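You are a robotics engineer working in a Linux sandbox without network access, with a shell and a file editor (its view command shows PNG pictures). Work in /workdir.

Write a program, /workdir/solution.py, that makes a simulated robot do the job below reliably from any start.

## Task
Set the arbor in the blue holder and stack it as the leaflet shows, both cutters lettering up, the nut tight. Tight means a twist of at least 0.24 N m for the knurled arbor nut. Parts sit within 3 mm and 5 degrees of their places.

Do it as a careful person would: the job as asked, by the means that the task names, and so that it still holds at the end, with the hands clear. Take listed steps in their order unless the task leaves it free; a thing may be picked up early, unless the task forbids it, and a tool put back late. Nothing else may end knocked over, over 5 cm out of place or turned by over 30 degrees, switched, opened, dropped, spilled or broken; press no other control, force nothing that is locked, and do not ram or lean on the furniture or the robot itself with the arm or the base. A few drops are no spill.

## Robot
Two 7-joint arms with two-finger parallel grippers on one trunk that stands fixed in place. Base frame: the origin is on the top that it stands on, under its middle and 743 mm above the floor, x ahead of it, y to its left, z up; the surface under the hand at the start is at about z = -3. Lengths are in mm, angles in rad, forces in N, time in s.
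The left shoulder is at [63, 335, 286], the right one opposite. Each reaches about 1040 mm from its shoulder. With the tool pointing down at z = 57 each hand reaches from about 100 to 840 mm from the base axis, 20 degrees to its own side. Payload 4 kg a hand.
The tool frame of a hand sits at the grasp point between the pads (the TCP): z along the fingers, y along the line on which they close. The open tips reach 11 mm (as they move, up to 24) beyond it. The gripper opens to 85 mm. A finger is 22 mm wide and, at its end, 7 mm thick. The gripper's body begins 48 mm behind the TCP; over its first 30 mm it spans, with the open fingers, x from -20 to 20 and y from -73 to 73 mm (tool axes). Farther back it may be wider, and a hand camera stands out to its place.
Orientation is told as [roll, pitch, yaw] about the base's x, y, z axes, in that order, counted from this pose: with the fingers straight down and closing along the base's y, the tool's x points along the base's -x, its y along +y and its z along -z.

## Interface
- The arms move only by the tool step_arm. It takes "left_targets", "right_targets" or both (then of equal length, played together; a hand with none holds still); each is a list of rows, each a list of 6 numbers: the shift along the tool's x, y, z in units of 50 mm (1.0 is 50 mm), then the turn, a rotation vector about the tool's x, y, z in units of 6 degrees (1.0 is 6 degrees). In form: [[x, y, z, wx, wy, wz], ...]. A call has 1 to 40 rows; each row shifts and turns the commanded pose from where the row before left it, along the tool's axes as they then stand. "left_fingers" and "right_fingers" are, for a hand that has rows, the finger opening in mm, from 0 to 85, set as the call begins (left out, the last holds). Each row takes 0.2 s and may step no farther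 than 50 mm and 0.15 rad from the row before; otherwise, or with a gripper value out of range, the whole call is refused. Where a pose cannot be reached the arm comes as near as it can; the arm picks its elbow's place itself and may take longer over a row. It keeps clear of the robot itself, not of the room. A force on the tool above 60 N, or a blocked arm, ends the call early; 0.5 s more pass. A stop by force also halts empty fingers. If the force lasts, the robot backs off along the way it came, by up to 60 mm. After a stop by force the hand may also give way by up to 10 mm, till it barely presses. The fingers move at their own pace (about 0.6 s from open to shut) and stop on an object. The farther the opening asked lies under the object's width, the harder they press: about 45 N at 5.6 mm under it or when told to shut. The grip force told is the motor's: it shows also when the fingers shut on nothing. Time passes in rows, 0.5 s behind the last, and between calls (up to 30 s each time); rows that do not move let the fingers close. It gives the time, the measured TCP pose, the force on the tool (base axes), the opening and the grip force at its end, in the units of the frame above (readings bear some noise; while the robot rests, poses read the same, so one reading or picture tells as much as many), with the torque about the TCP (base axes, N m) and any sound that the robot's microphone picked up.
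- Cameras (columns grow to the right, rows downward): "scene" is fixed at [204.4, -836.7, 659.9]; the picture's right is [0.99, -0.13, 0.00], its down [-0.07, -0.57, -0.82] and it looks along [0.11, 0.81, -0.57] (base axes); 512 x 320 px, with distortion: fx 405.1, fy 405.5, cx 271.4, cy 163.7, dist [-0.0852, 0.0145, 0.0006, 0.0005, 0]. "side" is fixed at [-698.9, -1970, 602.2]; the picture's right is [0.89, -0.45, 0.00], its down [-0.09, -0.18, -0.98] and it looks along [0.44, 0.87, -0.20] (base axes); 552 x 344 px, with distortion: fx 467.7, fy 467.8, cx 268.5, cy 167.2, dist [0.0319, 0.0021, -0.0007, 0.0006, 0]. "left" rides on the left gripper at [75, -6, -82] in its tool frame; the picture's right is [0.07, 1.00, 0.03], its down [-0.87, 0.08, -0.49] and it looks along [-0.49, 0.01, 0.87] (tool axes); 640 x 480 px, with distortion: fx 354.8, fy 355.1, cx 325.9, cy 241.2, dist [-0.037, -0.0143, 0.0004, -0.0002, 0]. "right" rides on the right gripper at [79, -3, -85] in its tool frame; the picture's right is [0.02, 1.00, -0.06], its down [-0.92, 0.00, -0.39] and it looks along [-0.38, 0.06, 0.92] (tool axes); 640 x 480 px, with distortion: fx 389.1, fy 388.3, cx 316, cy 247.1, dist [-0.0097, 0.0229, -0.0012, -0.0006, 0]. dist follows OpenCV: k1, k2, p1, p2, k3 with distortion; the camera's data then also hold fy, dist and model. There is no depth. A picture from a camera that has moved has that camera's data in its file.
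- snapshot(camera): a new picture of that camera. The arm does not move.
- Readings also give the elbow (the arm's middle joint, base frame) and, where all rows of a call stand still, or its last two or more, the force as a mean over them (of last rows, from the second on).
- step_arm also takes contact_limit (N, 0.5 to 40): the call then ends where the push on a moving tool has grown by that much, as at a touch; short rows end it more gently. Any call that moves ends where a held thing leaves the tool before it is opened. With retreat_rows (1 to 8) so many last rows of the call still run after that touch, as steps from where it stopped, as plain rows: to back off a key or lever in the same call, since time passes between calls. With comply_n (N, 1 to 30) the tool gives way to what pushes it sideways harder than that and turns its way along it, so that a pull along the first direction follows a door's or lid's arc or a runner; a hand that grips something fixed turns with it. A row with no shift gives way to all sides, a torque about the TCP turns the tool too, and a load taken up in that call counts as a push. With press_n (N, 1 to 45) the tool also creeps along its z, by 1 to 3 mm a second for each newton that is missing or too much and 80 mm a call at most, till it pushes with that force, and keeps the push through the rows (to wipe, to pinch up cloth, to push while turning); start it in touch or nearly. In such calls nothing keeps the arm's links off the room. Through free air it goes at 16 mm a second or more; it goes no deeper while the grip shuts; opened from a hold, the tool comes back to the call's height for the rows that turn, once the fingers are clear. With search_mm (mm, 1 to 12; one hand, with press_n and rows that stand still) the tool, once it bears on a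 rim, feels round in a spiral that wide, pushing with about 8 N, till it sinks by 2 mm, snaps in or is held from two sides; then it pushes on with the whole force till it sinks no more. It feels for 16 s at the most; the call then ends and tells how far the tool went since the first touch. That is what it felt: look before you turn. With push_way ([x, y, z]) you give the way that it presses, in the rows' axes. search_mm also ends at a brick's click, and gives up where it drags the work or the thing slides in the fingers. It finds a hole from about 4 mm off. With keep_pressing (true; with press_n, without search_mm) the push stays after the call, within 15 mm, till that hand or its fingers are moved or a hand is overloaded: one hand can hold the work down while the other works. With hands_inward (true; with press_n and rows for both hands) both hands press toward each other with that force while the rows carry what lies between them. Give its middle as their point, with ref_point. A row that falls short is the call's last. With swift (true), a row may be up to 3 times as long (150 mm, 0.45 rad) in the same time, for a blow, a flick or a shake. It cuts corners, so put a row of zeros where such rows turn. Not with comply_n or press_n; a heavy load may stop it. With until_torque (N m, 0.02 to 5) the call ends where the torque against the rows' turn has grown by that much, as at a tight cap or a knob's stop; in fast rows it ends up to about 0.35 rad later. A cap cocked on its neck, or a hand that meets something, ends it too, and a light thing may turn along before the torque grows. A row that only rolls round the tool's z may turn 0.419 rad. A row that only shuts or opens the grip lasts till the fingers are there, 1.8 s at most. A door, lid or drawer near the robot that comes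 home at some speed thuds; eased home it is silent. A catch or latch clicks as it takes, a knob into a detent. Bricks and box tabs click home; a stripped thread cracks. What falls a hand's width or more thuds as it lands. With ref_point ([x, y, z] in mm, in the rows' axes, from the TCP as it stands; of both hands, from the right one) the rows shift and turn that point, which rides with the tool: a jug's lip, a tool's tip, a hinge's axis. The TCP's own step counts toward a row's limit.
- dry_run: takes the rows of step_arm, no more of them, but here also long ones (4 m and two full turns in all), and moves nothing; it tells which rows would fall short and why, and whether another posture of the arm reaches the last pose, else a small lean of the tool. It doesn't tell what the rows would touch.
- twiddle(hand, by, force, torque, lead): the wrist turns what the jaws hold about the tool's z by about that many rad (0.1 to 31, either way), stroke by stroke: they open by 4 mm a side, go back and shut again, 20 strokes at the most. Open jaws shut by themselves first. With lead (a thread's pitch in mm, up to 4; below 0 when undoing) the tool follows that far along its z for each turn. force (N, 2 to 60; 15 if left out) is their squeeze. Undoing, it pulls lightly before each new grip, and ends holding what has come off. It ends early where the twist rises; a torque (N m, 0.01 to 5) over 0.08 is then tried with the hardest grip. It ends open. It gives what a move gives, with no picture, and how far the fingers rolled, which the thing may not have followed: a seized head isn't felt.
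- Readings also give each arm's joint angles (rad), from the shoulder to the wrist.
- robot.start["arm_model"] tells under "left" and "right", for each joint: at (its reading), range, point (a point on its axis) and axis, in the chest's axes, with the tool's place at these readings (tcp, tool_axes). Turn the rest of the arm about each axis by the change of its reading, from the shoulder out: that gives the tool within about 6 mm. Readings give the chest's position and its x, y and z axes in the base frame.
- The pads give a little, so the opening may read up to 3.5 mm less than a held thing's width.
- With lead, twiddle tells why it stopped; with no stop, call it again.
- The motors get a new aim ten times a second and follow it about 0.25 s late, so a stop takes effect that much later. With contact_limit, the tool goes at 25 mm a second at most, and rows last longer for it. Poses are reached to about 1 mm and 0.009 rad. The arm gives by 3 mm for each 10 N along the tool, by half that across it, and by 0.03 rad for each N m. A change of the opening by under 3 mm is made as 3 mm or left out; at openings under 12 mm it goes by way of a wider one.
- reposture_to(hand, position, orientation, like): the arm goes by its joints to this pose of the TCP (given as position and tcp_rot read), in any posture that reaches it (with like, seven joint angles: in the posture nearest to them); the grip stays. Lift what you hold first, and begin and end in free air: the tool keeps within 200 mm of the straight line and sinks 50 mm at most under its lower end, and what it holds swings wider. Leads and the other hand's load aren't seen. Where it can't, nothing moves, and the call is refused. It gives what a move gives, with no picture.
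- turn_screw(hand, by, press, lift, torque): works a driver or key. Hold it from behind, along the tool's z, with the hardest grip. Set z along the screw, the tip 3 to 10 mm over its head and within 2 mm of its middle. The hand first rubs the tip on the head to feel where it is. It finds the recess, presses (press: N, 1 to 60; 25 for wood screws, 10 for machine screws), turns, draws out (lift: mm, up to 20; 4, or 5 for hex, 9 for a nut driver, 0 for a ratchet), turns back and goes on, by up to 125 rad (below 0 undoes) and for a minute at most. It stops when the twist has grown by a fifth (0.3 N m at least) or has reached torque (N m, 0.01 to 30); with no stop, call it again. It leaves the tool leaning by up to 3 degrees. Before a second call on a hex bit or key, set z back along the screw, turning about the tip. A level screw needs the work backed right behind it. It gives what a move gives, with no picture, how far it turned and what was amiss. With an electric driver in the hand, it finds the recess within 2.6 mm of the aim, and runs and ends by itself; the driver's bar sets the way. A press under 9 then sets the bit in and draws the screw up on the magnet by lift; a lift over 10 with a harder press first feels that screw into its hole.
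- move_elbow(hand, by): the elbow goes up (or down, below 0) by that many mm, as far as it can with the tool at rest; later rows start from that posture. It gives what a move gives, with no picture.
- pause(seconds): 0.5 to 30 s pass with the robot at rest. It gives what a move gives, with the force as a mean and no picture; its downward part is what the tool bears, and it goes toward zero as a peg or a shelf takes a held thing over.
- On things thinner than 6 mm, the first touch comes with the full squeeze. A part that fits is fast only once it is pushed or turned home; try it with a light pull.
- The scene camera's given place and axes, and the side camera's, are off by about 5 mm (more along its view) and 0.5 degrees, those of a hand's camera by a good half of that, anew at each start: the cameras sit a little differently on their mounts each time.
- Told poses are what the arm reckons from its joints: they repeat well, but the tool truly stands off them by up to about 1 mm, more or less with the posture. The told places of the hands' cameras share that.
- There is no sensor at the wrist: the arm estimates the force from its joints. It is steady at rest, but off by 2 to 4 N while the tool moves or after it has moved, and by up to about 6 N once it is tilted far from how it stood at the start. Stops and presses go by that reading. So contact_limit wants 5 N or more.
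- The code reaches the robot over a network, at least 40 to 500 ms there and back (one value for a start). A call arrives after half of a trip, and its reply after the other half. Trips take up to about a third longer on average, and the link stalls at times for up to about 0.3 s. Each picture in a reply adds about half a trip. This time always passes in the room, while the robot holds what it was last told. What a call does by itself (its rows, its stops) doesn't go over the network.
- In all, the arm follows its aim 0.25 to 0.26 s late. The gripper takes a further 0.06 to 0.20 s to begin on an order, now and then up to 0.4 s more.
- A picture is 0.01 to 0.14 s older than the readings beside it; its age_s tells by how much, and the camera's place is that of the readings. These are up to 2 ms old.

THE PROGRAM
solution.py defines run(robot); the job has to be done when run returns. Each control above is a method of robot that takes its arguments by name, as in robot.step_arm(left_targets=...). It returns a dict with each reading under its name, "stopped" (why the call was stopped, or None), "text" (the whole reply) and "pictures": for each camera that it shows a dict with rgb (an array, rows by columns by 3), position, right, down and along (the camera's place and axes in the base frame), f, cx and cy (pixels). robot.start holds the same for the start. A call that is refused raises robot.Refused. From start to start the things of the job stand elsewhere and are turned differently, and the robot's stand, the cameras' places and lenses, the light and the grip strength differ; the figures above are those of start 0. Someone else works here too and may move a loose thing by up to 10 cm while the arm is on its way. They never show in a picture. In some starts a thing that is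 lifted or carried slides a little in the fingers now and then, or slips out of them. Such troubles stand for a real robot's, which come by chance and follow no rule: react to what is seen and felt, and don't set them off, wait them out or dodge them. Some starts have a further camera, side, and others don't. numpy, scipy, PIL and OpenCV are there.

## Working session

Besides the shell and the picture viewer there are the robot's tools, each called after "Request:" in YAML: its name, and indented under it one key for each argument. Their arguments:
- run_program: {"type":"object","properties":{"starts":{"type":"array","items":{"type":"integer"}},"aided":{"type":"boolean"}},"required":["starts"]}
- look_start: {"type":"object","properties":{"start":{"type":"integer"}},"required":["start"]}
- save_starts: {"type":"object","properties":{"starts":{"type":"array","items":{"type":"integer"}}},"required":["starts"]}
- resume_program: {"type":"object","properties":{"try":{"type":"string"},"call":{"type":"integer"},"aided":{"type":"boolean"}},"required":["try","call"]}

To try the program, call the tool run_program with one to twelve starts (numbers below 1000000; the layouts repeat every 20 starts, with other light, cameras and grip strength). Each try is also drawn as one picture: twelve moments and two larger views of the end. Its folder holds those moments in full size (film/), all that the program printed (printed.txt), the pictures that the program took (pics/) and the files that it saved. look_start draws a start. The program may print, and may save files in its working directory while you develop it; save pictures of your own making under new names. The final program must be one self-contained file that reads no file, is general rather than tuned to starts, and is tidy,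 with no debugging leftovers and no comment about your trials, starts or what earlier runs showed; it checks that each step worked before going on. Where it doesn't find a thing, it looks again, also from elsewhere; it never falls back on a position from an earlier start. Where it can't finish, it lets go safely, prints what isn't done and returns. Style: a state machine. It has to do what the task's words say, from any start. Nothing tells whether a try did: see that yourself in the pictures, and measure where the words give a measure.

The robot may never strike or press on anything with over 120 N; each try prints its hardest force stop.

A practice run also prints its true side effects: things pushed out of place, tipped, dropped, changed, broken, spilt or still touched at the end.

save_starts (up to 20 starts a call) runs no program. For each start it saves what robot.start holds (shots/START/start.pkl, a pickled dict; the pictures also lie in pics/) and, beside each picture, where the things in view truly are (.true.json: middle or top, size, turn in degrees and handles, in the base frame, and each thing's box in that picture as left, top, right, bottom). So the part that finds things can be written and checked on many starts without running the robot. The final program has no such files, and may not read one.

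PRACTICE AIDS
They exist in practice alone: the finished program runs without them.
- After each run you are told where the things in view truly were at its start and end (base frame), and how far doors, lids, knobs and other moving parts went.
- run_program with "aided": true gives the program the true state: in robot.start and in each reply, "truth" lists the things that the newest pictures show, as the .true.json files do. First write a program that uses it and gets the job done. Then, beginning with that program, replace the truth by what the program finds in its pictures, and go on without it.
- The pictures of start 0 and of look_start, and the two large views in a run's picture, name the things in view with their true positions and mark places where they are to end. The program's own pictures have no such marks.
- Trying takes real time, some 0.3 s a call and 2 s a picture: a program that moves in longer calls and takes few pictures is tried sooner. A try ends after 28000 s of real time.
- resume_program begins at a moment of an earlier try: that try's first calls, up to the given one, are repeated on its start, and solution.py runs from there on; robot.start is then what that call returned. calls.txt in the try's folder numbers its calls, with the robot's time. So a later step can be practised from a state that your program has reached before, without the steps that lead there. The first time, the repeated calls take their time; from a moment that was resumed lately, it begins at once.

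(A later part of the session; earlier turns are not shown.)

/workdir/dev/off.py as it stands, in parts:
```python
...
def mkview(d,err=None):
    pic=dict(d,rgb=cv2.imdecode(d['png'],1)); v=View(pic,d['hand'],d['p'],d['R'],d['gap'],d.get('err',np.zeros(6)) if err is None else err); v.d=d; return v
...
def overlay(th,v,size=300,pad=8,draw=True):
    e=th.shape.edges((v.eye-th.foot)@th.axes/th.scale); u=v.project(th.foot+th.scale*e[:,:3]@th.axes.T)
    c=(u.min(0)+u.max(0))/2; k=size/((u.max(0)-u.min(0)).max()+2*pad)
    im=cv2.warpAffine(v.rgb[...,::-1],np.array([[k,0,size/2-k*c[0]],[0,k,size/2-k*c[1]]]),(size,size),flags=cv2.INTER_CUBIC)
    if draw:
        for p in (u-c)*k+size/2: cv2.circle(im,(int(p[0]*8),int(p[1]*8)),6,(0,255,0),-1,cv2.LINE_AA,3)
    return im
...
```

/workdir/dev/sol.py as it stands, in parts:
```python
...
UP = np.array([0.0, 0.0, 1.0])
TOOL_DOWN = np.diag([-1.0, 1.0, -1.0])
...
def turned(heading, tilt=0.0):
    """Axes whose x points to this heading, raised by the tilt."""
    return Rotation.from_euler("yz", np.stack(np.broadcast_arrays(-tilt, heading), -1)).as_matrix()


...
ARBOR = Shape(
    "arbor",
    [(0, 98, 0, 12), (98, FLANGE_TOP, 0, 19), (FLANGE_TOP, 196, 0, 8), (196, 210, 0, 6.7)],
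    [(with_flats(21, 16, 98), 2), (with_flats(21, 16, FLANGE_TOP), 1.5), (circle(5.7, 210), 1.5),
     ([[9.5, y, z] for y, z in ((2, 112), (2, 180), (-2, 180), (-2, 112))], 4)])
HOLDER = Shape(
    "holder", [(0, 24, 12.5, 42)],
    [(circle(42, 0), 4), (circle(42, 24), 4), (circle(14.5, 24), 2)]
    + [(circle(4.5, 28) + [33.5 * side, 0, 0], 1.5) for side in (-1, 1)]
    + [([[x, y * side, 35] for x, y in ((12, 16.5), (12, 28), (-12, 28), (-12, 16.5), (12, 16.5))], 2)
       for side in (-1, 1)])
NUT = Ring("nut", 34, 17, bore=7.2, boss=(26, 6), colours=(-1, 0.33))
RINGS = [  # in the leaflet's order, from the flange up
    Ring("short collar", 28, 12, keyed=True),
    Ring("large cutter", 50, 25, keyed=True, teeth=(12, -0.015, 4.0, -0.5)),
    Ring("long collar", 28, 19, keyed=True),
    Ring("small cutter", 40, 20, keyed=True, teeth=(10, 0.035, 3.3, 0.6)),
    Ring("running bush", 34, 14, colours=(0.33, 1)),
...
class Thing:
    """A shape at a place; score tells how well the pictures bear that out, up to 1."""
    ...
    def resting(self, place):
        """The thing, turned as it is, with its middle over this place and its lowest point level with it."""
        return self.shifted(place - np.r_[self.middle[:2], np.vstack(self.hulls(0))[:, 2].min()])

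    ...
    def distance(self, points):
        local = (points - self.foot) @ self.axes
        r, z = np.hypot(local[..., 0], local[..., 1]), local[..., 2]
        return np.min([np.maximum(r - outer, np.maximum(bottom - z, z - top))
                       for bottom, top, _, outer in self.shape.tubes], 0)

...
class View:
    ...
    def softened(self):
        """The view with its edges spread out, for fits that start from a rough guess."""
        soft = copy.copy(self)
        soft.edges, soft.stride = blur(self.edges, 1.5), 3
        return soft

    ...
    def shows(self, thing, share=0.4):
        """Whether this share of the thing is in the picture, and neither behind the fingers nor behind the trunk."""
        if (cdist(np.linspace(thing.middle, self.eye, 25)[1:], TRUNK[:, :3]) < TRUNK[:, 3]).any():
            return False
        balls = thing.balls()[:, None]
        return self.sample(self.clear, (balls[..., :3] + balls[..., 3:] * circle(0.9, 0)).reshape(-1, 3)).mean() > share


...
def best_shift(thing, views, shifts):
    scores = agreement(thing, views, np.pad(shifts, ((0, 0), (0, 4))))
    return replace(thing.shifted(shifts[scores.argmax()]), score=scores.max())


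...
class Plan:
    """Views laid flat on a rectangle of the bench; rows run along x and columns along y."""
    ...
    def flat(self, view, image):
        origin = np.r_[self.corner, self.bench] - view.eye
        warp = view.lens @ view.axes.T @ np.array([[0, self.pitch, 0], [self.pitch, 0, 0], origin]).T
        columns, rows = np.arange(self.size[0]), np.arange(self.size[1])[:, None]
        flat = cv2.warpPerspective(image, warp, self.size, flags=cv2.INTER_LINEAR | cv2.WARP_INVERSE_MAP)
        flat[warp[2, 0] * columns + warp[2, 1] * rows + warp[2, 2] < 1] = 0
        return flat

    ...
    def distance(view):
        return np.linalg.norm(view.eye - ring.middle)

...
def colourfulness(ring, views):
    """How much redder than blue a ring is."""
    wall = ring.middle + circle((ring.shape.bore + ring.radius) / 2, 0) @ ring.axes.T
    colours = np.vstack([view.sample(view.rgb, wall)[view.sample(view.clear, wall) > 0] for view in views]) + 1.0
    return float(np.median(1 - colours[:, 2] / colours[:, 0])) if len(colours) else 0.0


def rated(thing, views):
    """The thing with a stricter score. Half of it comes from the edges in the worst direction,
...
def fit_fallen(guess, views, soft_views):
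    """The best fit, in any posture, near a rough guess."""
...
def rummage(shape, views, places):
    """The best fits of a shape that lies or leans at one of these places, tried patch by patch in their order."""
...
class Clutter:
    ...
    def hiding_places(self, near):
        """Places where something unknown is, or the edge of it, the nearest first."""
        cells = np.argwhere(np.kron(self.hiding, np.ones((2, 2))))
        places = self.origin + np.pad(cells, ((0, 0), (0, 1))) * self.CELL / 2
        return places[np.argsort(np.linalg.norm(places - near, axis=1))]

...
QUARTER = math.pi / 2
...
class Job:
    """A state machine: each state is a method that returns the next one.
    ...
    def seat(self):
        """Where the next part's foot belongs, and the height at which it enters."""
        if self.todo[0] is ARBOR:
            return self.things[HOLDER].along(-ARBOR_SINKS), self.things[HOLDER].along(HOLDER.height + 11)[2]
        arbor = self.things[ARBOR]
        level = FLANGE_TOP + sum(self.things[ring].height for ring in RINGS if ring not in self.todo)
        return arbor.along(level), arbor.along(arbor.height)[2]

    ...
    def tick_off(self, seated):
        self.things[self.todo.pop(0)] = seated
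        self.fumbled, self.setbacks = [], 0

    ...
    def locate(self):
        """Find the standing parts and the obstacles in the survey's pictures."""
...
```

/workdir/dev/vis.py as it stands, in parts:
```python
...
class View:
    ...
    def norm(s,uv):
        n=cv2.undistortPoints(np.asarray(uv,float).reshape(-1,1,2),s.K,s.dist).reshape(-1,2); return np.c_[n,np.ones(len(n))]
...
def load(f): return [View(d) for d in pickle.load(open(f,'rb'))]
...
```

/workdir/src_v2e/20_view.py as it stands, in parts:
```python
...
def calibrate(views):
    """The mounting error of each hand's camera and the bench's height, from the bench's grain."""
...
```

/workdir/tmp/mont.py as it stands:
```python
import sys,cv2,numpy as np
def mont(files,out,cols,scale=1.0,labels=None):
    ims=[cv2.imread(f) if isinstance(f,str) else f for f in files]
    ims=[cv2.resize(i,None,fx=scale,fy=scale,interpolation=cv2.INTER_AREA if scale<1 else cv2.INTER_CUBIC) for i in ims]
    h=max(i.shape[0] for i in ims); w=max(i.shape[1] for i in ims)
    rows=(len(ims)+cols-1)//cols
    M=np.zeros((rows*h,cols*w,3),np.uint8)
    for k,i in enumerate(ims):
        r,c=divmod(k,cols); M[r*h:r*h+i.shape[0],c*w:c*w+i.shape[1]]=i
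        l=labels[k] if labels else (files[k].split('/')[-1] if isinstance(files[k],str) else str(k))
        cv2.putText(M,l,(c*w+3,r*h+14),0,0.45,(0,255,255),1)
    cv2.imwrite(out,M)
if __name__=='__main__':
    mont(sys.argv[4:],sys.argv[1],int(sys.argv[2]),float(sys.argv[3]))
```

View /workdir/runs/049_start319/film.png

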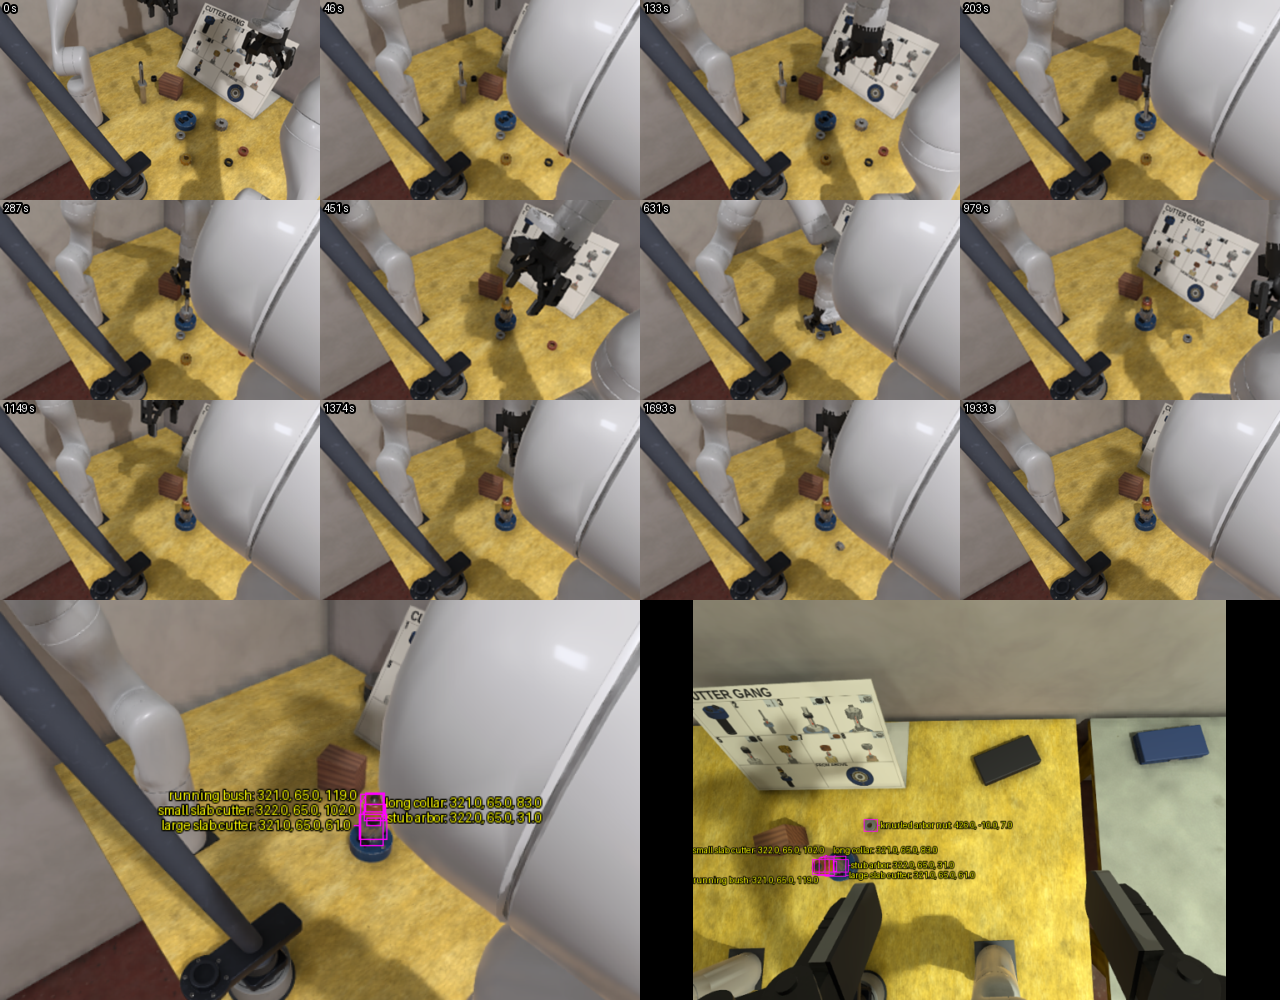

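```bash
cd /workdir; python3 - <<'E'
L=[l.split() for l in open('runs/049_start319/calls.txt')]
s=''
for l in L:
    if not l[0].isdigit(): continue
    c={'step_arm':'s','snapshot':'P','reposture_to':'R','dry_run':'\n%s(%s) D'%(l[0],l[1]),'twiddle':'T','move_elbow':'e'}.get(l[-1],'?'); s+=c
print(s.replace('sP'*10,'[survey]'))
import json,glob,numpy as np,math
for f in sorted(glob.glob('runs/049_start319/pics/*.json')):
    d=json.load(open(f))
    if d['position'][2]<300: print(f.split('/')[-1][:5],np.round(d['position']).astype(int).tolist(),round(math.degrees(math.acos(-d['along'][2]))),end='; ')
E
sed -n 239,330p src/30_fit.py
```

```text
ssRRR[survey]RsRRR[survey]RsRRR
56(140.3) DssPsssPsPssPssssP
74(177.9) DsPssPsPssPsssP
89(215.8) DsPssPsPsssPssssP
106(260.7) DssPssssPsPssssPsssP
126(301.4) DssPsssPsPssPsssP
143(344.7) DsPssPsPssssssRsR[survey]RsRRR[survey]R
206(466.1) DssPssssPsPsssssRsR[survey]RsRRR[survey]R
271(586.8) DssPssssPsPsssPsssP
290(622.2) DsPsssPsPsssssRsR[survey]RsRRR[survey]R
353(740.7) DsPsssPs
361(760.7) DsssPsssPsPsPsessPssssssR[survey]RsRRR[survey]RsRRR
436(936.1) DssPssssPsPsssssRsR[survey]RsRRR[survey]R
501(1058.3) DssPssssPs
511(1082.5) DssPssssPsPsPsessPssssssR[survey]RsRRR[survey]RssRsR[survey]RsRRR[survey]RssRsR[survey]RsRRR[survey]RssRsR[survey]RsRRR[survey]R
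735(1607.8) DsPssPsPsPsPssssssR[survey]RsRRR[survey]RssRsR[survey]RsRRR[survey]R
851(1884.1) DssPssPsPsPsePsssssRsRR
079_l [241, 189, 265] 28; 081_l [241, 189, 265] 28; 091_l [309, -18, 279] 28; 094_l [216, -144, 271] 28; 098_l [216, -144, 109] 27; 100_l [216, -144, 109] 27; 104_l [359, -8, 261] 28; 109_l [359, -9, 272] 27; 116_l [395, -47, 146] 9; 118_l [396, -47, 146] 9; 123_l [328, 74, 299] 8; 133_l [454, 411, 272] 28; 139_l [454, 410, 108] 27; 141_l [454, 410, 108] 27; 147_l [396, 101, 260] 28; 151_l [396, 101, 272] 28; 156_l [128, -96, 271] 28; 160_l [126, -97, 106] 28; 163_l [126, -97, 106] 28; 166_l [399, 101, 259] 28; 171_l [397, 101, 285] 28; 174_l [328, -241, 272] 27; 177_l [327, -240, 107] 27; 180_l [326, -241, 107] 28; 243_r [421, -68, 270] 22; 249_r [421, -68, 105] 22; 251_r [422, -68, 106] 22; 312_l [372, -220, 272] 27; 318_l [371, -222, 106] 28; 320_l [371, -222, 106] 28; 324_l [355, -12, 258] 28; 331_l [215, -61, 257] 36; 336_l [216, -61, 94] 36; 338_l [216, -61, 94] 36; 398_r [458, -4, 270] 22; 402_r [457, -4, 106] 22; 408_r [468, 34, 231] 45; 412_r [467, 34, 69] 45; 415_r [468, 33, 69] 45; 417_r [468, 34, 232] 45; 422_r [470, -160, 296] 45; 486_r [324, -48, 234] 44; 491_r [324, -48, 71] 44; 493_r [324, -48, 71] 44; 553_l [445, -50, 272] 28; 558_l [444, -49, 107] 28; 564_l [312, -193, 233] 50; 569_l [312, -192, 70] 50; 571_l [312, -192, 70] 50; 573_l [311, -192, 233] 50; 578_l [403, -104, 297] 40; 794_l [374, -111, 270] 29; 797_l [374, -111, 110] 29; 799_l [374, -111, 110] 29; 801_l [374, -112, 270] 29; 803_l [181, -57, 271] 28; 914_l [391, -54, 230] 52; 917_l [390, -56, 69] 52; 919_l [390, -56, 69] 52; 921_l [391, -55, 230] 52; 924_l [425, -22, 296] 40; def colourfulness(ring, views):
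    """How much redder than blue a ring is."""
    wall = ring.middle + circle((ring.shape.bore + ring.radius) / 2, 0) @ ring.axes.T
    colours = np.vstack([view.sample(view.rgb, wall)[view.sample(view.clear, wall) > 0] for view in views]) + 1.0
    return float(np.median(1 - colours[:, 2] / colours[:, 0])) if len(colours) else 0.0


def rated(thing, views):
    """The thing with a stricter score. Half of it comes from the edges in the worst direction,
    so that a straight line cannot pass for a ring, and a wrong colour lowers it."""
    total, count = 0.0, 50.0
    for weights, normals, support in outlines(thing, views, np.zeros((1, 7))):
        facing = weights * (1 + (normals * np.exp(1j * np.arange(6)[:, None] * math.tau / 6)).real) ** 2
        worst = ((facing * support).sum(1) / (facing.sum(1) + 1)).min()
        total += (weights * (support + worst)).sum() / 2
        count += weights.sum()
    colours = thing.shape.colours
    doubtful = colours and total > 0 and not colours[0] < colourfulness(thing, views) < colours[1]
    return replace(thing, score=total / count * (0.6 if doubtful else 1))


def find(shapes, views, bench, taken=()):
    """Those of the shapes that the views show standing on the bench, away from the taken places."""
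    plan = Plan(views, bench, BENCH_CORNER, BENCH_SIZE, 1.25)
    spots, fits, merits = [], {}, np.zeros((len(shapes), 5 * len(shapes)))
    for row, shape in enumerate(shapes):
        for place in plan.likely_places(shape, 5):
            fit = rated(fit_standing(Thing(shape, place, np.eye(3)), views), views)
            if fit.score < SEEN or any(apart(fit.foot, other) < HOLDER.radius for other in taken):
                continue
            column = next((k for k, spot in enumerate(spots) if apart(spot, fit.foot) < 18), len(spots))
            spots[column:column + 1] = [fit.foot]
            fits[row, column], merits[row, column] = fit, fit.score
    return {shapes[row]: keyed_round(fits[row, column], views)
            for row, column in zip(*linear_sum_assignment(-merits ** 3)) if merits[row, column] >= SEEN}


def fit_on_axis(shape, views, seat, top):
    """The best fit of a shape that stands on its seat, or has caught on the way down to it from this height."""
    look = shape if shape is ARBOR else shape.on_spindle()
    fit = best_of(best_spin(stance, views) for rise in np.arange(0, top - seat[2] + 1, 2)
                  for stance in stances(Thing(look, seat + rise * UP, np.eye(3))))
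    fit = rated(refine(fit, views, leeway(across=0.5, up=0.6, spin=0.03)), views)
    return keyed_round(replace(fit, shape=shape), views)


def fit_fallen(guess, views, soft_views):
    """The best fit, in any posture, near a rough guess."""
    swing = 3 / max(guess.radius, guess.height / 2)
    fits = []
    for fit in [guess, guess.flipped()] if guess.shape is ARBOR else stances(guess):
        fit = best_shift(fit, soft_views, np.outer(np.linspace(-0.5, 0.5, 71) * fit.height, fit.axes[:, 2]))
        fit = best_spin(refine(fit, soft_views, leeway(across=2.5, up=2, lean=swing)), views)
        fits.append(refine(fit, views, leeway(across=0.7, up=0.7, lean=swing / 4, spin=0.04), rounds=5))
    return best_of(fits)


def fit_hanging(guesses, view):
    """The best fit of an arbor that hangs between the pads about as in one of the guesses."""
    soft_views = [view.softened()]
    shifts = np.array(list(itertools.product((-4, -2, 0, 2), (-1, 0, 1), range(-4, 10, 2)))) @ view.tool.T
    fit = best_of(best_shift(guess.spun(spin), soft_views, shifts) for guess in guesses for spin in SPINS[7:97:15])
    fit = refine(fit, soft_views, leeway(across=1.2, up=1.2, lean=0.02, spin=0.15))
    return refine(fit, [view], leeway(across=0.5, up=0.5, lean=0.01, spin=0.05))


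def rummage(shape, views, places):
    """The best fits of a shape that lies or leans at one of these places, tried patch by patch in their order."""
    soft_views = [view.softened() for view in views]
    leans = {1.54: 60, 1.3: 60, 1.05: 48} if shape is ARBOR else {1.57: 25, 1.05: 12, 0.5: 8}  # and how many headings
    postures = [turned(k * math.tau / count, lean) for lean, count in leans.items() for k in range(count)]
    patches, fits = {}, []
    for place in places:
        patches.setdefault(tuple(place[:2] // (60 if shape is ARBOR else 36)), []).append(place)
    for patch in map(np.array, patches.values()):
        centre = patch.mean(0)
        guesses = [Thing(shape, centre, axes).resting(centre) for axes in postures]
        nearest = sorted((view for view in soft_views if view.shows(guesses[0])),
                         key=lambda view: np.linalg.norm(view.eye - centre))[:6]
        if len(nearest) >= 2:
            guesses = [best_shift(guess, nearest, patch - centre) for guess in guesses]
            guesses.sort(key=lambda fit: -fit.score)
            guess = best_of(rated(guess, nearest) for guess in guesses[:8])
            if guess.score > 0.05:
                fit = rated(fit_fallen(guess, views, soft_views), views)
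                fits.append(fit if shape is ARBOR else fit.resting(np.r_[fit.middle[:2], centre[2]]))
        if fits and fits[-1].score > SURE:
            break
    return fits
```

Request:
save_starts:
  starts: [319]

```text
shots/319: start.pkl, pics/000_scene.true.json, pics/000_right.true.json, pics/000_left.true.json, pics/000_side.true.json
```

```bash
cd /workdir && cat src/20_view.py | sed -n 1,85p; cat > dev/fromrun.py <<'E'
"""python3 dev/fromrun.py RUNDIR START: shots from a final-build run's pics -> data/pSTART.pkl"""
import sys; sys.path.insert(0,'/workdir/dev')
from off import *
import json,glob
run,s=sys.argv[1:3]; st=pickle.load(open(f'/workdir/shots/{s}/start.pkl','rb')); M={}
def ax(p): return np.array([p['right'],p['down'],p['along']],float).T
for h in ('left','right'):
    R=Rotation.from_euler('xyz',st[h+'_tcp_rot']).as_matrix()@TOOL_DOWN; p=st['pictures'][h]
    M[h]=(R.T@(np.array(p['position'])-st[h+'_position']),R.T@ax(p))
D=[]
for f in sorted(glob.glob(f'/workdir/runs/{run}/pics/*.json')):
    n,h=f.split('/')[-1][:-5].split('_')[:2]
    if h not in M or int(n)==0: continue
    d=json.load(open(f)); R=ax(d)@M[h][1].T
    d.update(n=int(n),hand=h,R=R,p=np.array(d['position'])-R@M[h][0],png=cv2.imencode('.png',cv2.imread(f[:-4]+'png')[...,::-1])[1])
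    d.update(tag='survey' if d['p'][2]>280 else 'near',gap=85 if d['p'][2]>280 else 60); D.append(d)
S=[d for d in D if d['tag']=='survey']; z,E=calibrate([mkview(d) for d in S[:20]])
for d in D: d['err']=E[d['hand']]
pickle.dump((D,z),open(f'/workdir/data/p{s}.pkl','wb')); print(len(S),z,[d['n'] for d in S[::20]])
E
python3 dev/fromrun.py 049_start319 319
```

```text
# ---------------------------------------------------------------- pictures

def edge_field(image):
    """For each pixel, the doubled angle of the edge's normal as a vector, of length 1 on a crest."""
    gx = cv2.Sobel(image, cv2.CV_32F, 1, 0, scale=1 / 8)
    gy = cv2.Sobel(image, cv2.CV_32F, 0, 1, scale=1 / 8)
    xx, yy, xy = (np.einsum("ijk,ijk->ij", a, b) for a, b in ((gx, gx), (gy, gy), (gx, gy)))
    crest = cv2.dilate(xx + yy, np.ones((3, 3))) + (1.0 + 0.015 * image[..., 0]) ** 2
    return np.dstack([(xx - yy) / crest, 2 * xy / crest])


OPPONENT = np.array([[1 / 3, 1 / 3, 1 / 3], [1, -1, 0], [0.3, 0.3, -0.6]], np.float32)


class View:
    """A picture of a hand camera, free of distortion, with the place it was taken from."""
    stride = 1  # of a thing's edge points, every so-manyth is looked up

    def __init__(self, picture, hand, tcp, tool, gap, mount_error):
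        self.hand, self.tcp, self.tool = hand, tcp, tool
        self.lens = np.array([[picture["f"], 0, picture["cx"]],
                              [0, picture.get("fy", picture["f"]), picture["cy"]], [0, 0, 1]])
        self.told_eye = np.array(picture["position"], float)
        self.told_axes = Rotation.from_matrix(
            np.array([picture["right"], picture["down"], picture["along"]]).T).as_matrix()
        self.correct(mount_error)
        rgb = np.asarray(picture["rgb"], np.uint8)
        maps = cv2.initUndistortRectifyMap(self.lens, np.array(picture.get("dist", [0.0] * 5), float),
                                           None, self.lens, rgb.shape[1::-1], cv2.CV_32FC1)
        self.rgb = cv2.remap(rgb, *maps, cv2.INTER_CUBIC, borderMode=cv2.BORDER_REPLICATE)
        self.clear = cv2.remap(np.ones(rgb.shape[:2], np.uint8), *maps, cv2.INTER_NEAREST)
        self.mask_fingers(gap)
        self.edges = np.dstack([edge_field(self.colour()), self.clear]) * self.clear[..., None]

    def colour(self):
        """Brightness, red against green, and yellow against blue."""
        return cv2.transform(blur(self.rgb.astype(np.float32), 0.6), OPPONENT)

    def softened(self):
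        """The view with its edges spread out, for fits that start from a rough guess."""
        soft = copy.copy(self)
        soft.edges, soft.stride = blur(self.edges, 1.5), 3
        return soft

    def correct(self, mount_error):
        self.eye = self.told_eye + self.tool @ mount_error[:3]
        self.axes = self.told_axes @ Rotation.from_rotvec(mount_error[3:]).as_matrix()

    def mask_fingers(self, gap):
        inner, tip = gap / 2 - 1, finger_reach(gap) + 2
        pad = [(inner, tip), (inner + 11, tip), (inner, tip - 42), (inner + 16, tip - 42)]
        links = [(inner, tip - 38), (inner + 30, tip - 38), (inner - 8, -48), (inner + 38, -48)]
        for side, outline in itertools.product((-1, 1), (pad, links)):
            corners = np.array([[x, side * y, z] for x in (-14, 14) for y, z in outline])
            self.blot(self.clear, self.tcp + corners @ self.tool.T)

    def blot(self, mask, corners):
        cv2.fillConvexPoly(mask, cv2.convexHull(np.clip(self.project(corners), -5000, 5000).astype(np.int32)), 0)

    def project(self, points):
        seen = (points - self.eye) @ (self.axes @ self.lens.T)
        return (seen[..., :2] / np.maximum(seen[..., 2:], 1)).astype(np.float32)

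    def sample(self, image, points):
        return cv2.remap(image, self.project(points)[None], None, cv2.INTER_LINEAR)[0]

    def shows(self, thing, share=0.4):
        """Whether this share of the thing is in the picture, and neither behind the fingers nor behind the trunk."""
        if (cdist(np.linspace(thing.middle, self.eye, 25)[1:], TRUNK[:, :3]) < TRUNK[:, 3]).any():
            return False
        balls = thing.balls()[:, None]
        return self.sample(self.clear, (balls[..., :3] + balls[..., 3:] * circle(0.9, 0)).reshape(-1, 3)).mean() > share


def calibrate(views):
    """The mounting error of each hand's camera and the bench's height, from the bench's grain."""
    hands = sorted({view.hand for view in views})
    sift, matcher = cv2.SIFT_create(1500, contrastThreshold=0.008), cv2.BFMatcher()
    features = []
    for view in views:
        keys, looks = sift.detectAndCompute(cv2.cvtColor(view.rgb, cv2.COLOR_RGB2GRAY), view.clear)
        pixels = np.array([[key.pt[0] - 0.25, key.pt[1] - 0.25, 1] for key in keys]).reshape(-1, 3)
        features.append((pixels @ np.linalg.inv(view.lens).T, looks))
240 -2.429115113568655 [10, 192, 262, 348, 432, 503, 588, 640, 693, 745, 812, 864]
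```

```bash
cd /workdir && cat > dev/t319.py <<'E'
import sys; sys.path.insert(0,'/workdir/dev')
from off import *
D,z=pickle.load(open('/workdir/data/p319.pkl','rb')); S=[d for d in D if d['tag']=='survey']; S=[S[i:i+20] for i in range(0,240,20)]
class R: start=pickle.load(open('/workdir/shots/319/start.pkl','rb'))
def mk(k):
    job=Job(R); job.room.bench=z; job.views=[mkview(d) for d in S[k]]
    job.things[HOLDER]=Thing(HOLDER,np.array([321.3,65.3,z]),turned(math.radians(-93)))
    for s in [ARBOR]+RINGS[:5]: job.tick_off(Thing(s,job.seat()[0],job.things[HOLDER].axes))
    return job
if __name__=='__main__':
  ims=[]
  for k,lost in ((6,(430,-120)),(7,(430,-120)),(9,(430,-120)),(10,(270,-60))):
    job=mk(k); job.locate(); V=job.views; n=job.things.pop(NUT,None); print(k,'find',n and (n.middle,n.upright,round(n.score,2)))
    P=job.room.clutter.hiding_places(np.r_[lost,z]); P=P[np.min([t.distance(P+5*UP) for t in job.things.values()],0)>3]
    F=sorted(rummage(NUT,V,P),key=lambda f:-f.score)
    for f in F[:3]: print('   ',f.middle,f.axes[:,2],round(f.score,2),'col',round(colourfulness(f,V),2))
    f=F[0]; vs=sorted((v for v in V if v.shows(f)),key=lambda v:np.linalg.norm(v.eye-f.middle))
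    ims+=[overlay(f,v,200,draw=i==0) for i,v in enumerate(vs[:7])]
  cv2.imwrite('/workdir/tmp/n319.png',np.vstack([np.hstack(ims[i:i+7]) for i in range(0,28,7)]))
E
python3 dev/t319.py
```

```text
6 find None
    [569.17   6.26  12.94] [ 0.46 -0.05 -0.89] 0.24 col 0.17
    [449.69 -52.75   7.9 ] [-0.14  0.06  0.99] 0.24 col 0.31
    [567.09   4.02  12.  ] [ 0.24 -0.3  -0.92] 0.24 col 0.17
7 find None
    [567.51   4.48  11.26] [-0.46  0.12  0.88] 0.22 col 0.16
    [569.65   5.36  14.97] [ 0.64 -0.06 -0.77] 0.21 col 0.17
    [569.79   3.01  11.55] [-0.43  0.29  0.86] 0.18 col 0.17
9 find None
    [445.39 -55.96  14.62] [0.76 0.65 0.02] 0.34 col 0.19
    [566.69   4.53  11.12] [ 0.23 -0.22 -0.95] 0.23 col 0.16
    [567.77   9.04  12.21] [ 0.32  0.25 -0.91] 0.22 col 0.17
10 find None
    [566.76   3.01  11.88] [ 0.23 -0.3  -0.93] 0.22 col 0.17
    [569.36   4.68  14.85] [ 0.62 -0.07 -0.78] 0.21 col 0.17
    [569.93   2.83  11.7 ] [-0.44  0.3   0.85] 0.19 col 0.17
```

View /workdir/tmp/n319.png

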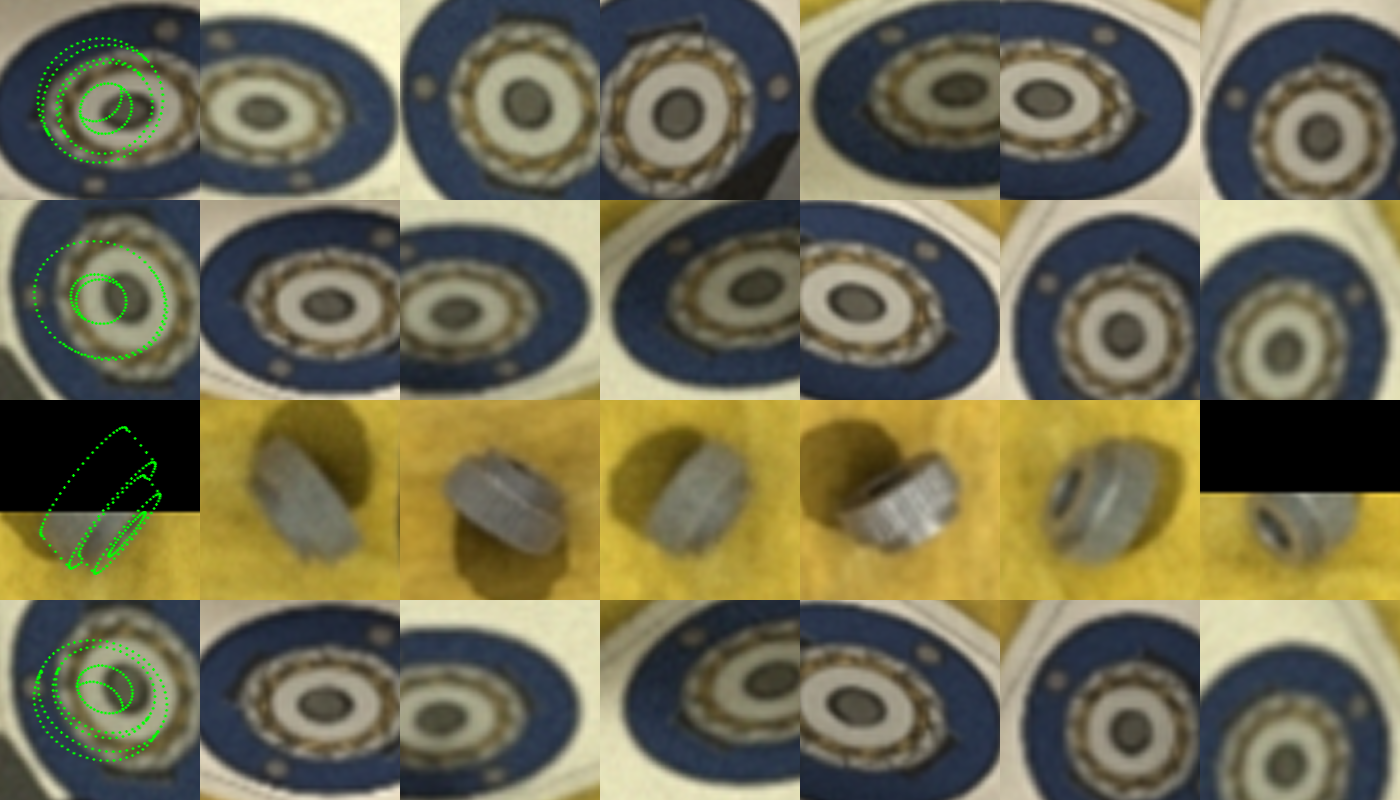

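```bash
cd /workdir && cat > dev/t319b.py <<'E'
import sys; sys.path.insert(0,'/workdir/dev')
from t319 import *
rows=[]
for k,c in ((6,(450,-70)),(7,(450,-70)),(8,(450,-70)),(9,(450,-70)),(10,(290,-60)),(11,(290,-60))):
    V=[mkview(d) for d in S[k]]; t=Thing(NUT,np.r_[c,z],np.eye(3)); V=[v for v in V if v.shows(t,0.9)]
    P=Plan(V,z+17,(c[0]-70,c[1]-70),(140,140),1.0); ims=[]
    for v in V[:10]:
        im=P.flat(v,v.rgb)[...,::-1].copy(); cv2.putText(im,str(v.d['n']),(2,12),0,.45,(0,0,255),1); cv2.drawMarker(im,(70,70),(255,0,0),0,8); ims.append(im)
    rows.append(np.hstack(ims+[ims[0]*0]*(10-len(ims))))
cv2.imwrite('/workdir/tmp/n319b.png',np.vstack(rows))
E
python3 dev/t319b.py
```

```text
(no output)
```

View /workdir/tmp/n319b.png

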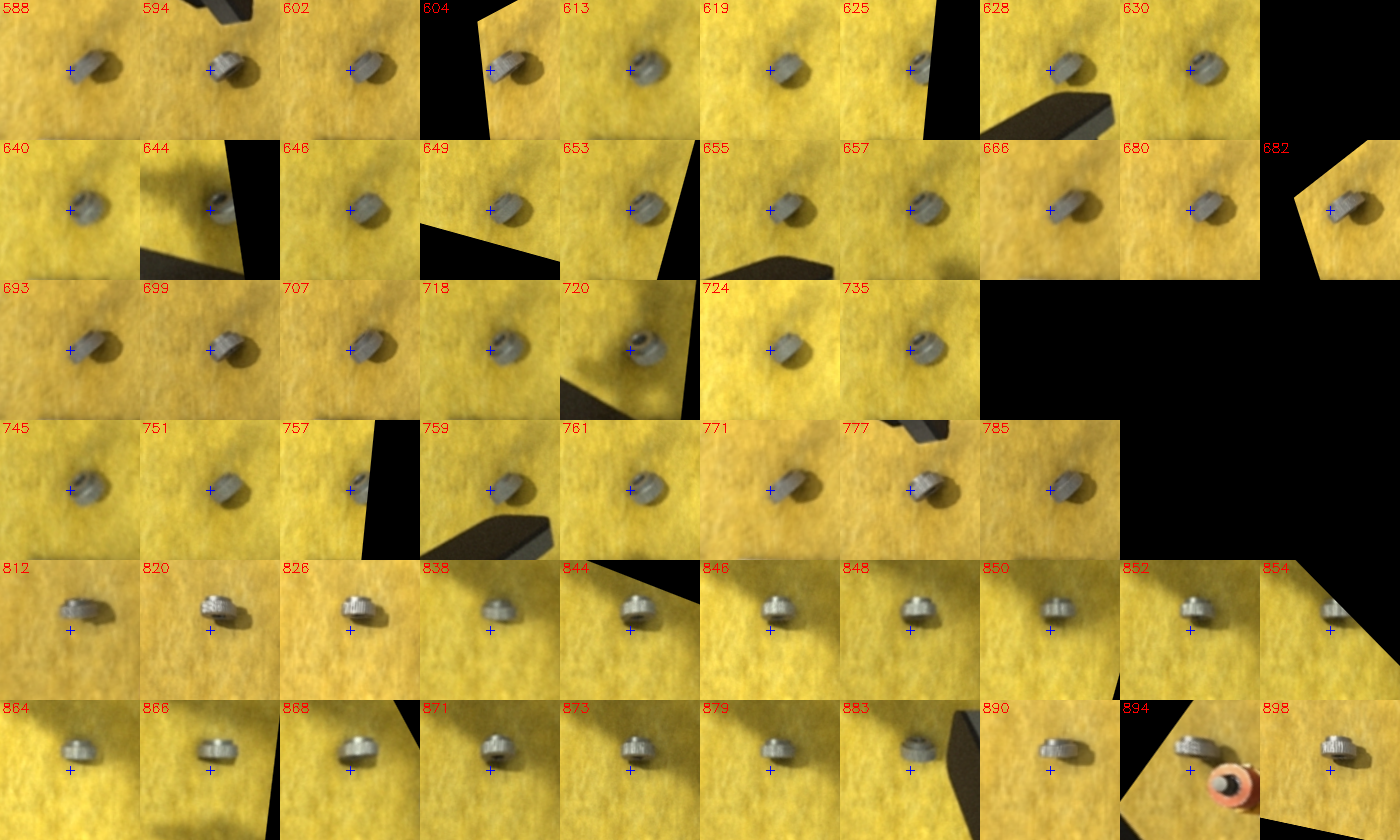

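```bash
cd /workdir && cat > dev/t319c.py <<'E'
import sys; sys.path.insert(0,'/workdir/dev')
from t319 import *
for k,c,h in ((6,(445.4,-56),.71),(7,(445.4,-56),.71),(8,(445.4,-56),.71),(9,(445.4,-56),.71),(10,(267,-52),0),(11,(267,-52),0)):
    job=mk(k); job.locate(); V=job.views; c=np.r_[c,z]
    t=rated(fit_fallen(Thing(NUT,c,turned(h,-QUARTER)).resting(c),V,[v.softened() for v in V]),V)
    P=job.room.clutter.hiding_places(c); n=len(P); P=P[np.linalg.norm(P-c,axis=1)<30]
    print(k,t.middle,t.axes[:,2],'score',round(t.score,2),'col',round(colourfulness(t,V),2),'places',n,len(P),len(P) and (P.min(0)[:2],P.max(0)[:2],np.linalg.norm((P-t.middle)[:,:2],axis=1).min().round(1)))
E
python3 dev/t319c.py
```

```text
6 [445.27 -55.93  14.91] [0.76 0.64 0.03] score 0.36 col 0.2 places 19160 36 (array([442., -66.]), array([457., -45.]), np.float64(1.9))
7 [445.11 -55.83  15.23] [0.76 0.64 0.  ] score 0.36 col 0.19 places 18072 48 (array([442., -66.]), array([463., -39.]), np.float64(1.8))
8 [445.21 -55.98  14.95] [0.76 0.65 0.01] score 0.33 col 0.19 places 19040 44 (array([442., -66.]), array([463., -39.]), np.float64(2.0))
9 [445.33 -55.85  15.15] [0.76 0.65 0.02] score 0.35 col 0.19 places 19604 40 (array([442., -66.]), array([457., -45.]), np.float64(1.2))
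10 [267.23 -52.35  14.62] [ 1.    0.01 -0.03] score 0.32 col 0.12 places 18496 48 (array([256., -66.]), array([271., -39.]), np.float64(1.6))
11 [267.3  -52.25  14.18] [ 1.    0.01 -0.02] score 0.34 col 0.12 places 19808 40 (array([256., -66.]), array([271., -39.]), np.float64(1.4))
```

```bash
cd /workdir && cat > dev/t319d.py <<'E'
import sys; sys.path.insert(0,'/workdir/dev')
from t319 import *
for k,c,h in ((6,(445.4,-56),.71),(7,(445.4,-56),.71),(8,(445.4,-56),.71),(10,(267,-52),0)):
    job=mk(k); job.locate(); V=job.views; c=np.r_[c,z]; soft=[v.softened() for v in V]
    P=job.room.clutter.hiding_places(c); allp={tuple(p[:2]//36) for p in P}; P=P[np.linalg.norm(P-c,axis=1)<30]; print('==',k,len(allp))
    po=[(kk*math.tau/n,l) for l,n in {1.57: 25, 1.05: 12, 0.5: 8}.items() for kk in range(n)]
    patches={}
    for p in P: patches.setdefault(tuple(p[:2]//36),[]).append(p)
    for patch in list(map(np.array,patches.values()))[:1]:
        ce=patch.mean(0); G=[Thing(NUT,ce,turned(*a)).resting(ce) for a in po]
        near=sorted((v for v in soft if v.shows(G[0])),key=lambda v:np.linalg.norm(v.eye-ce))[:6]
        t=time.time(); G=[best_shift(g,near,patch-ce) for g in G]; t=time.time()-t; o=np.argsort([-g.score for g in G])
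        for i in o[:9]:
            t1=time.time(); f=rated(fit_fallen(G[i],V,soft),V)
            print(len(patch),np.round(po[i],2),G[i].middle,round(G[i].score,3),round(rated(G[i],near).score,3),'->',round(f.score,2),round(t,2),round(time.time()-t1,2))
E
python3 dev/t319d.py; ls tmp/*.py dev/*.py | tr '\n' ' '; grep -l rummage tmp/*.py
```

```text
== 6 312
36 [3.93 0.5 ] [448.   -54.    11.26] 0.252 0.164 -> 0.24 0.25 0.74
36 [0.79 0.5 ] [451.   -51.    11.26] 0.246 0.161 -> 0.25 0.25 0.77
36 [0.52 1.05] [451.   -51.    13.56] 0.243 0.154 -> 0.24 0.25 0.8
36 [4.71 0.5 ] [448.   -54.    11.26] 0.243 0.158 -> 0.25 0.25 0.74
36 [3.77 1.57] [445.   -54.    14.57] 0.24 0.143 -> 0.36 0.25 0.79
36 [0.  0.5] [451.   -54.    11.26] 0.237 0.155 -> 0.24 0.25 0.77
36 [3.14 0.5 ] [448.   -54.    11.26] 0.234 0.148 -> 0.24 0.25 0.79
36 [5.5 0.5] [451.   -54.    11.26] 0.231 0.142 -> 0.24 0.25 0.78
36 [2.36 0.5 ] [448.   -51.    11.26] 0.225 0.143 -> 0.24 0.25 0.75
== 7 307
48 [4.71 0.5 ] [448.   -54.    11.26] 0.244 0.17 -> 0.23 0.26 0.83
48 [0.52 1.05] [451.   -51.    13.56] 0.243 0.166 -> 0.24 0.26 0.8
48 [0.79 0.5 ] [451.   -51.    11.26] 0.241 0.172 -> 0.15 0.26 0.82
48 [3.77 1.57] [445.   -54.    14.57] 0.238 0.145 -> 0.36 0.26 0.77
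48 [3.93 0.5 ] [448.   -54.    11.26] 0.237 0.161 -> 0.23 0.26 0.76
48 [3.14 0.5 ] [448.   -54.    11.26] 0.228 0.151 -> 0.24 0.26 0.8
48 [5.5 0.5] [451.   -54.    11.26] 0.226 0.147 -> 0.24 0.26 0.8
48 [0.75 1.57] [445.   -54.    14.57] 0.225 0.116 -> 0.36 0.26 0.75
48 [0.  0.5] [451.   -54.    11.26] 0.22 0.148 -> 0.24 0.26 0.78
== 8 314
44 [3.93 0.5 ] [445.   -54.    11.26] 0.243 0.161 -> 0.21 0.24 0.71
44 [0.79 0.5 ] [448.   -51.    11.26] 0.24 0.094 -> 0.13 0.24 0.71
44 [4.71 0.5 ] [448.   -54.    11.26] 0.234 0.156 -> 0.22 0.24 0.8
44 [3.77 1.57] [445.   -54.    14.57] 0.233 0.146 -> 0.33 0.24 0.7
44 [0.52 1.05] [451.   -51.    13.56] 0.232 0.147 -> 0.13 0.24 0.69
44 [0.  0.5] [451.   -54.    11.26] 0.229 0.148 -> 0.22 0.24 0.73
44 [3.14 0.5 ] [445.   -54.    11.26] 0.225 0.146 -> 0.22 0.24 0.75
44 [1.57 0.5 ] [448.   -51.    11.26] 0.223 0.142 -> 0.13 0.24 0.74
44 [4.02 1.57] [445.   -54.    14.57] 0.217 0.134 -> 0.33 0.24 0.75
== 10 306
48 [5.5 0.5] [271.   -54.    11.26] 0.218 0.148 -> 0.15 0.26 0.94
48 [3.02 1.57] [268.   -51.    14.57] 0.218 0.141 -> 0.32 0.26 0.92
48 [0.  0.5] [271.   -51.    11.26] 0.209 0.083 -> 0.21 0.26 1.01
48 [0.79 0.5 ] [271.   -51.    11.26] 0.203 0.132 -> 0.12 0.26 0.96
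48 [3.27 1.57] [268.   -54.    14.57] 0.198 0.124 -> 0.32 0.26 0.94
48 [3.93 0.5 ] [268.   -54.    11.26] 0.193 0.13 -> 0.21 0.26 1.0
48 [3.14 0.5 ] [268.   -51.    11.26] 0.188 0.074 -> 0.21 0.26 0.99
48 [4.71 0.5 ] [268.   -54.    11.26] 0.184 0.122 -> 0.25 0.26 0.96
48 [3.14 1.05] [271.   -51.    13.56] 0.178 0.121 -> 0.26 0.26 0.88
dev/base.py dev/expA.py dev/expB.py dev/expC.py dev/expD.py dev/expE.py dev/expF.py dev/expG.py dev/exp_start1.py dev/final_v2c.py dev/final_v2e.py dev/fromrun.py dev/off.py dev/room.py dev/sol.py dev/stop1.py dev/t319.py dev/t319b.py dev/t319c.py dev/t319d.py dev/tcmp.py dev/tdrop.py dev/thold.py dev/thold2.py dev/tnear.py dev/vis.py tmp/at.py tmp/c.py tmp/c1.py tmp/c2.py tmp/c3.py tmp/d1.py tmp/d2.py tmp/d3.py tmp/d4.py tmp/d5.py tmp/d6.py tmp/d7.py tmp/det.py tmp/g.py tmp/g2.py tmp/l1.py tmp/map.py tmp/mkset.py tmp/mont.py tmp/p1.py tmp/show.py tmp/sub.py tmp/t1.py tmp/t10.py tmp/t11.py tmp/t12.py tmp/t13.py tmp/t14.py tmp/t15.py tmp/t16.py tmp/t17.py tmp/t18.py tmp/t19.py tmp/t2.py tmp/t208.py tmp/t3.py tmp/t4.py tmp/t5.py tmp/t6.py tmp/t7.py tmp/t8.py tmp/t9.py tmp/thold.py tmp/top.py tmp/z.py tmp/t12.py
tmp/t3.py
```

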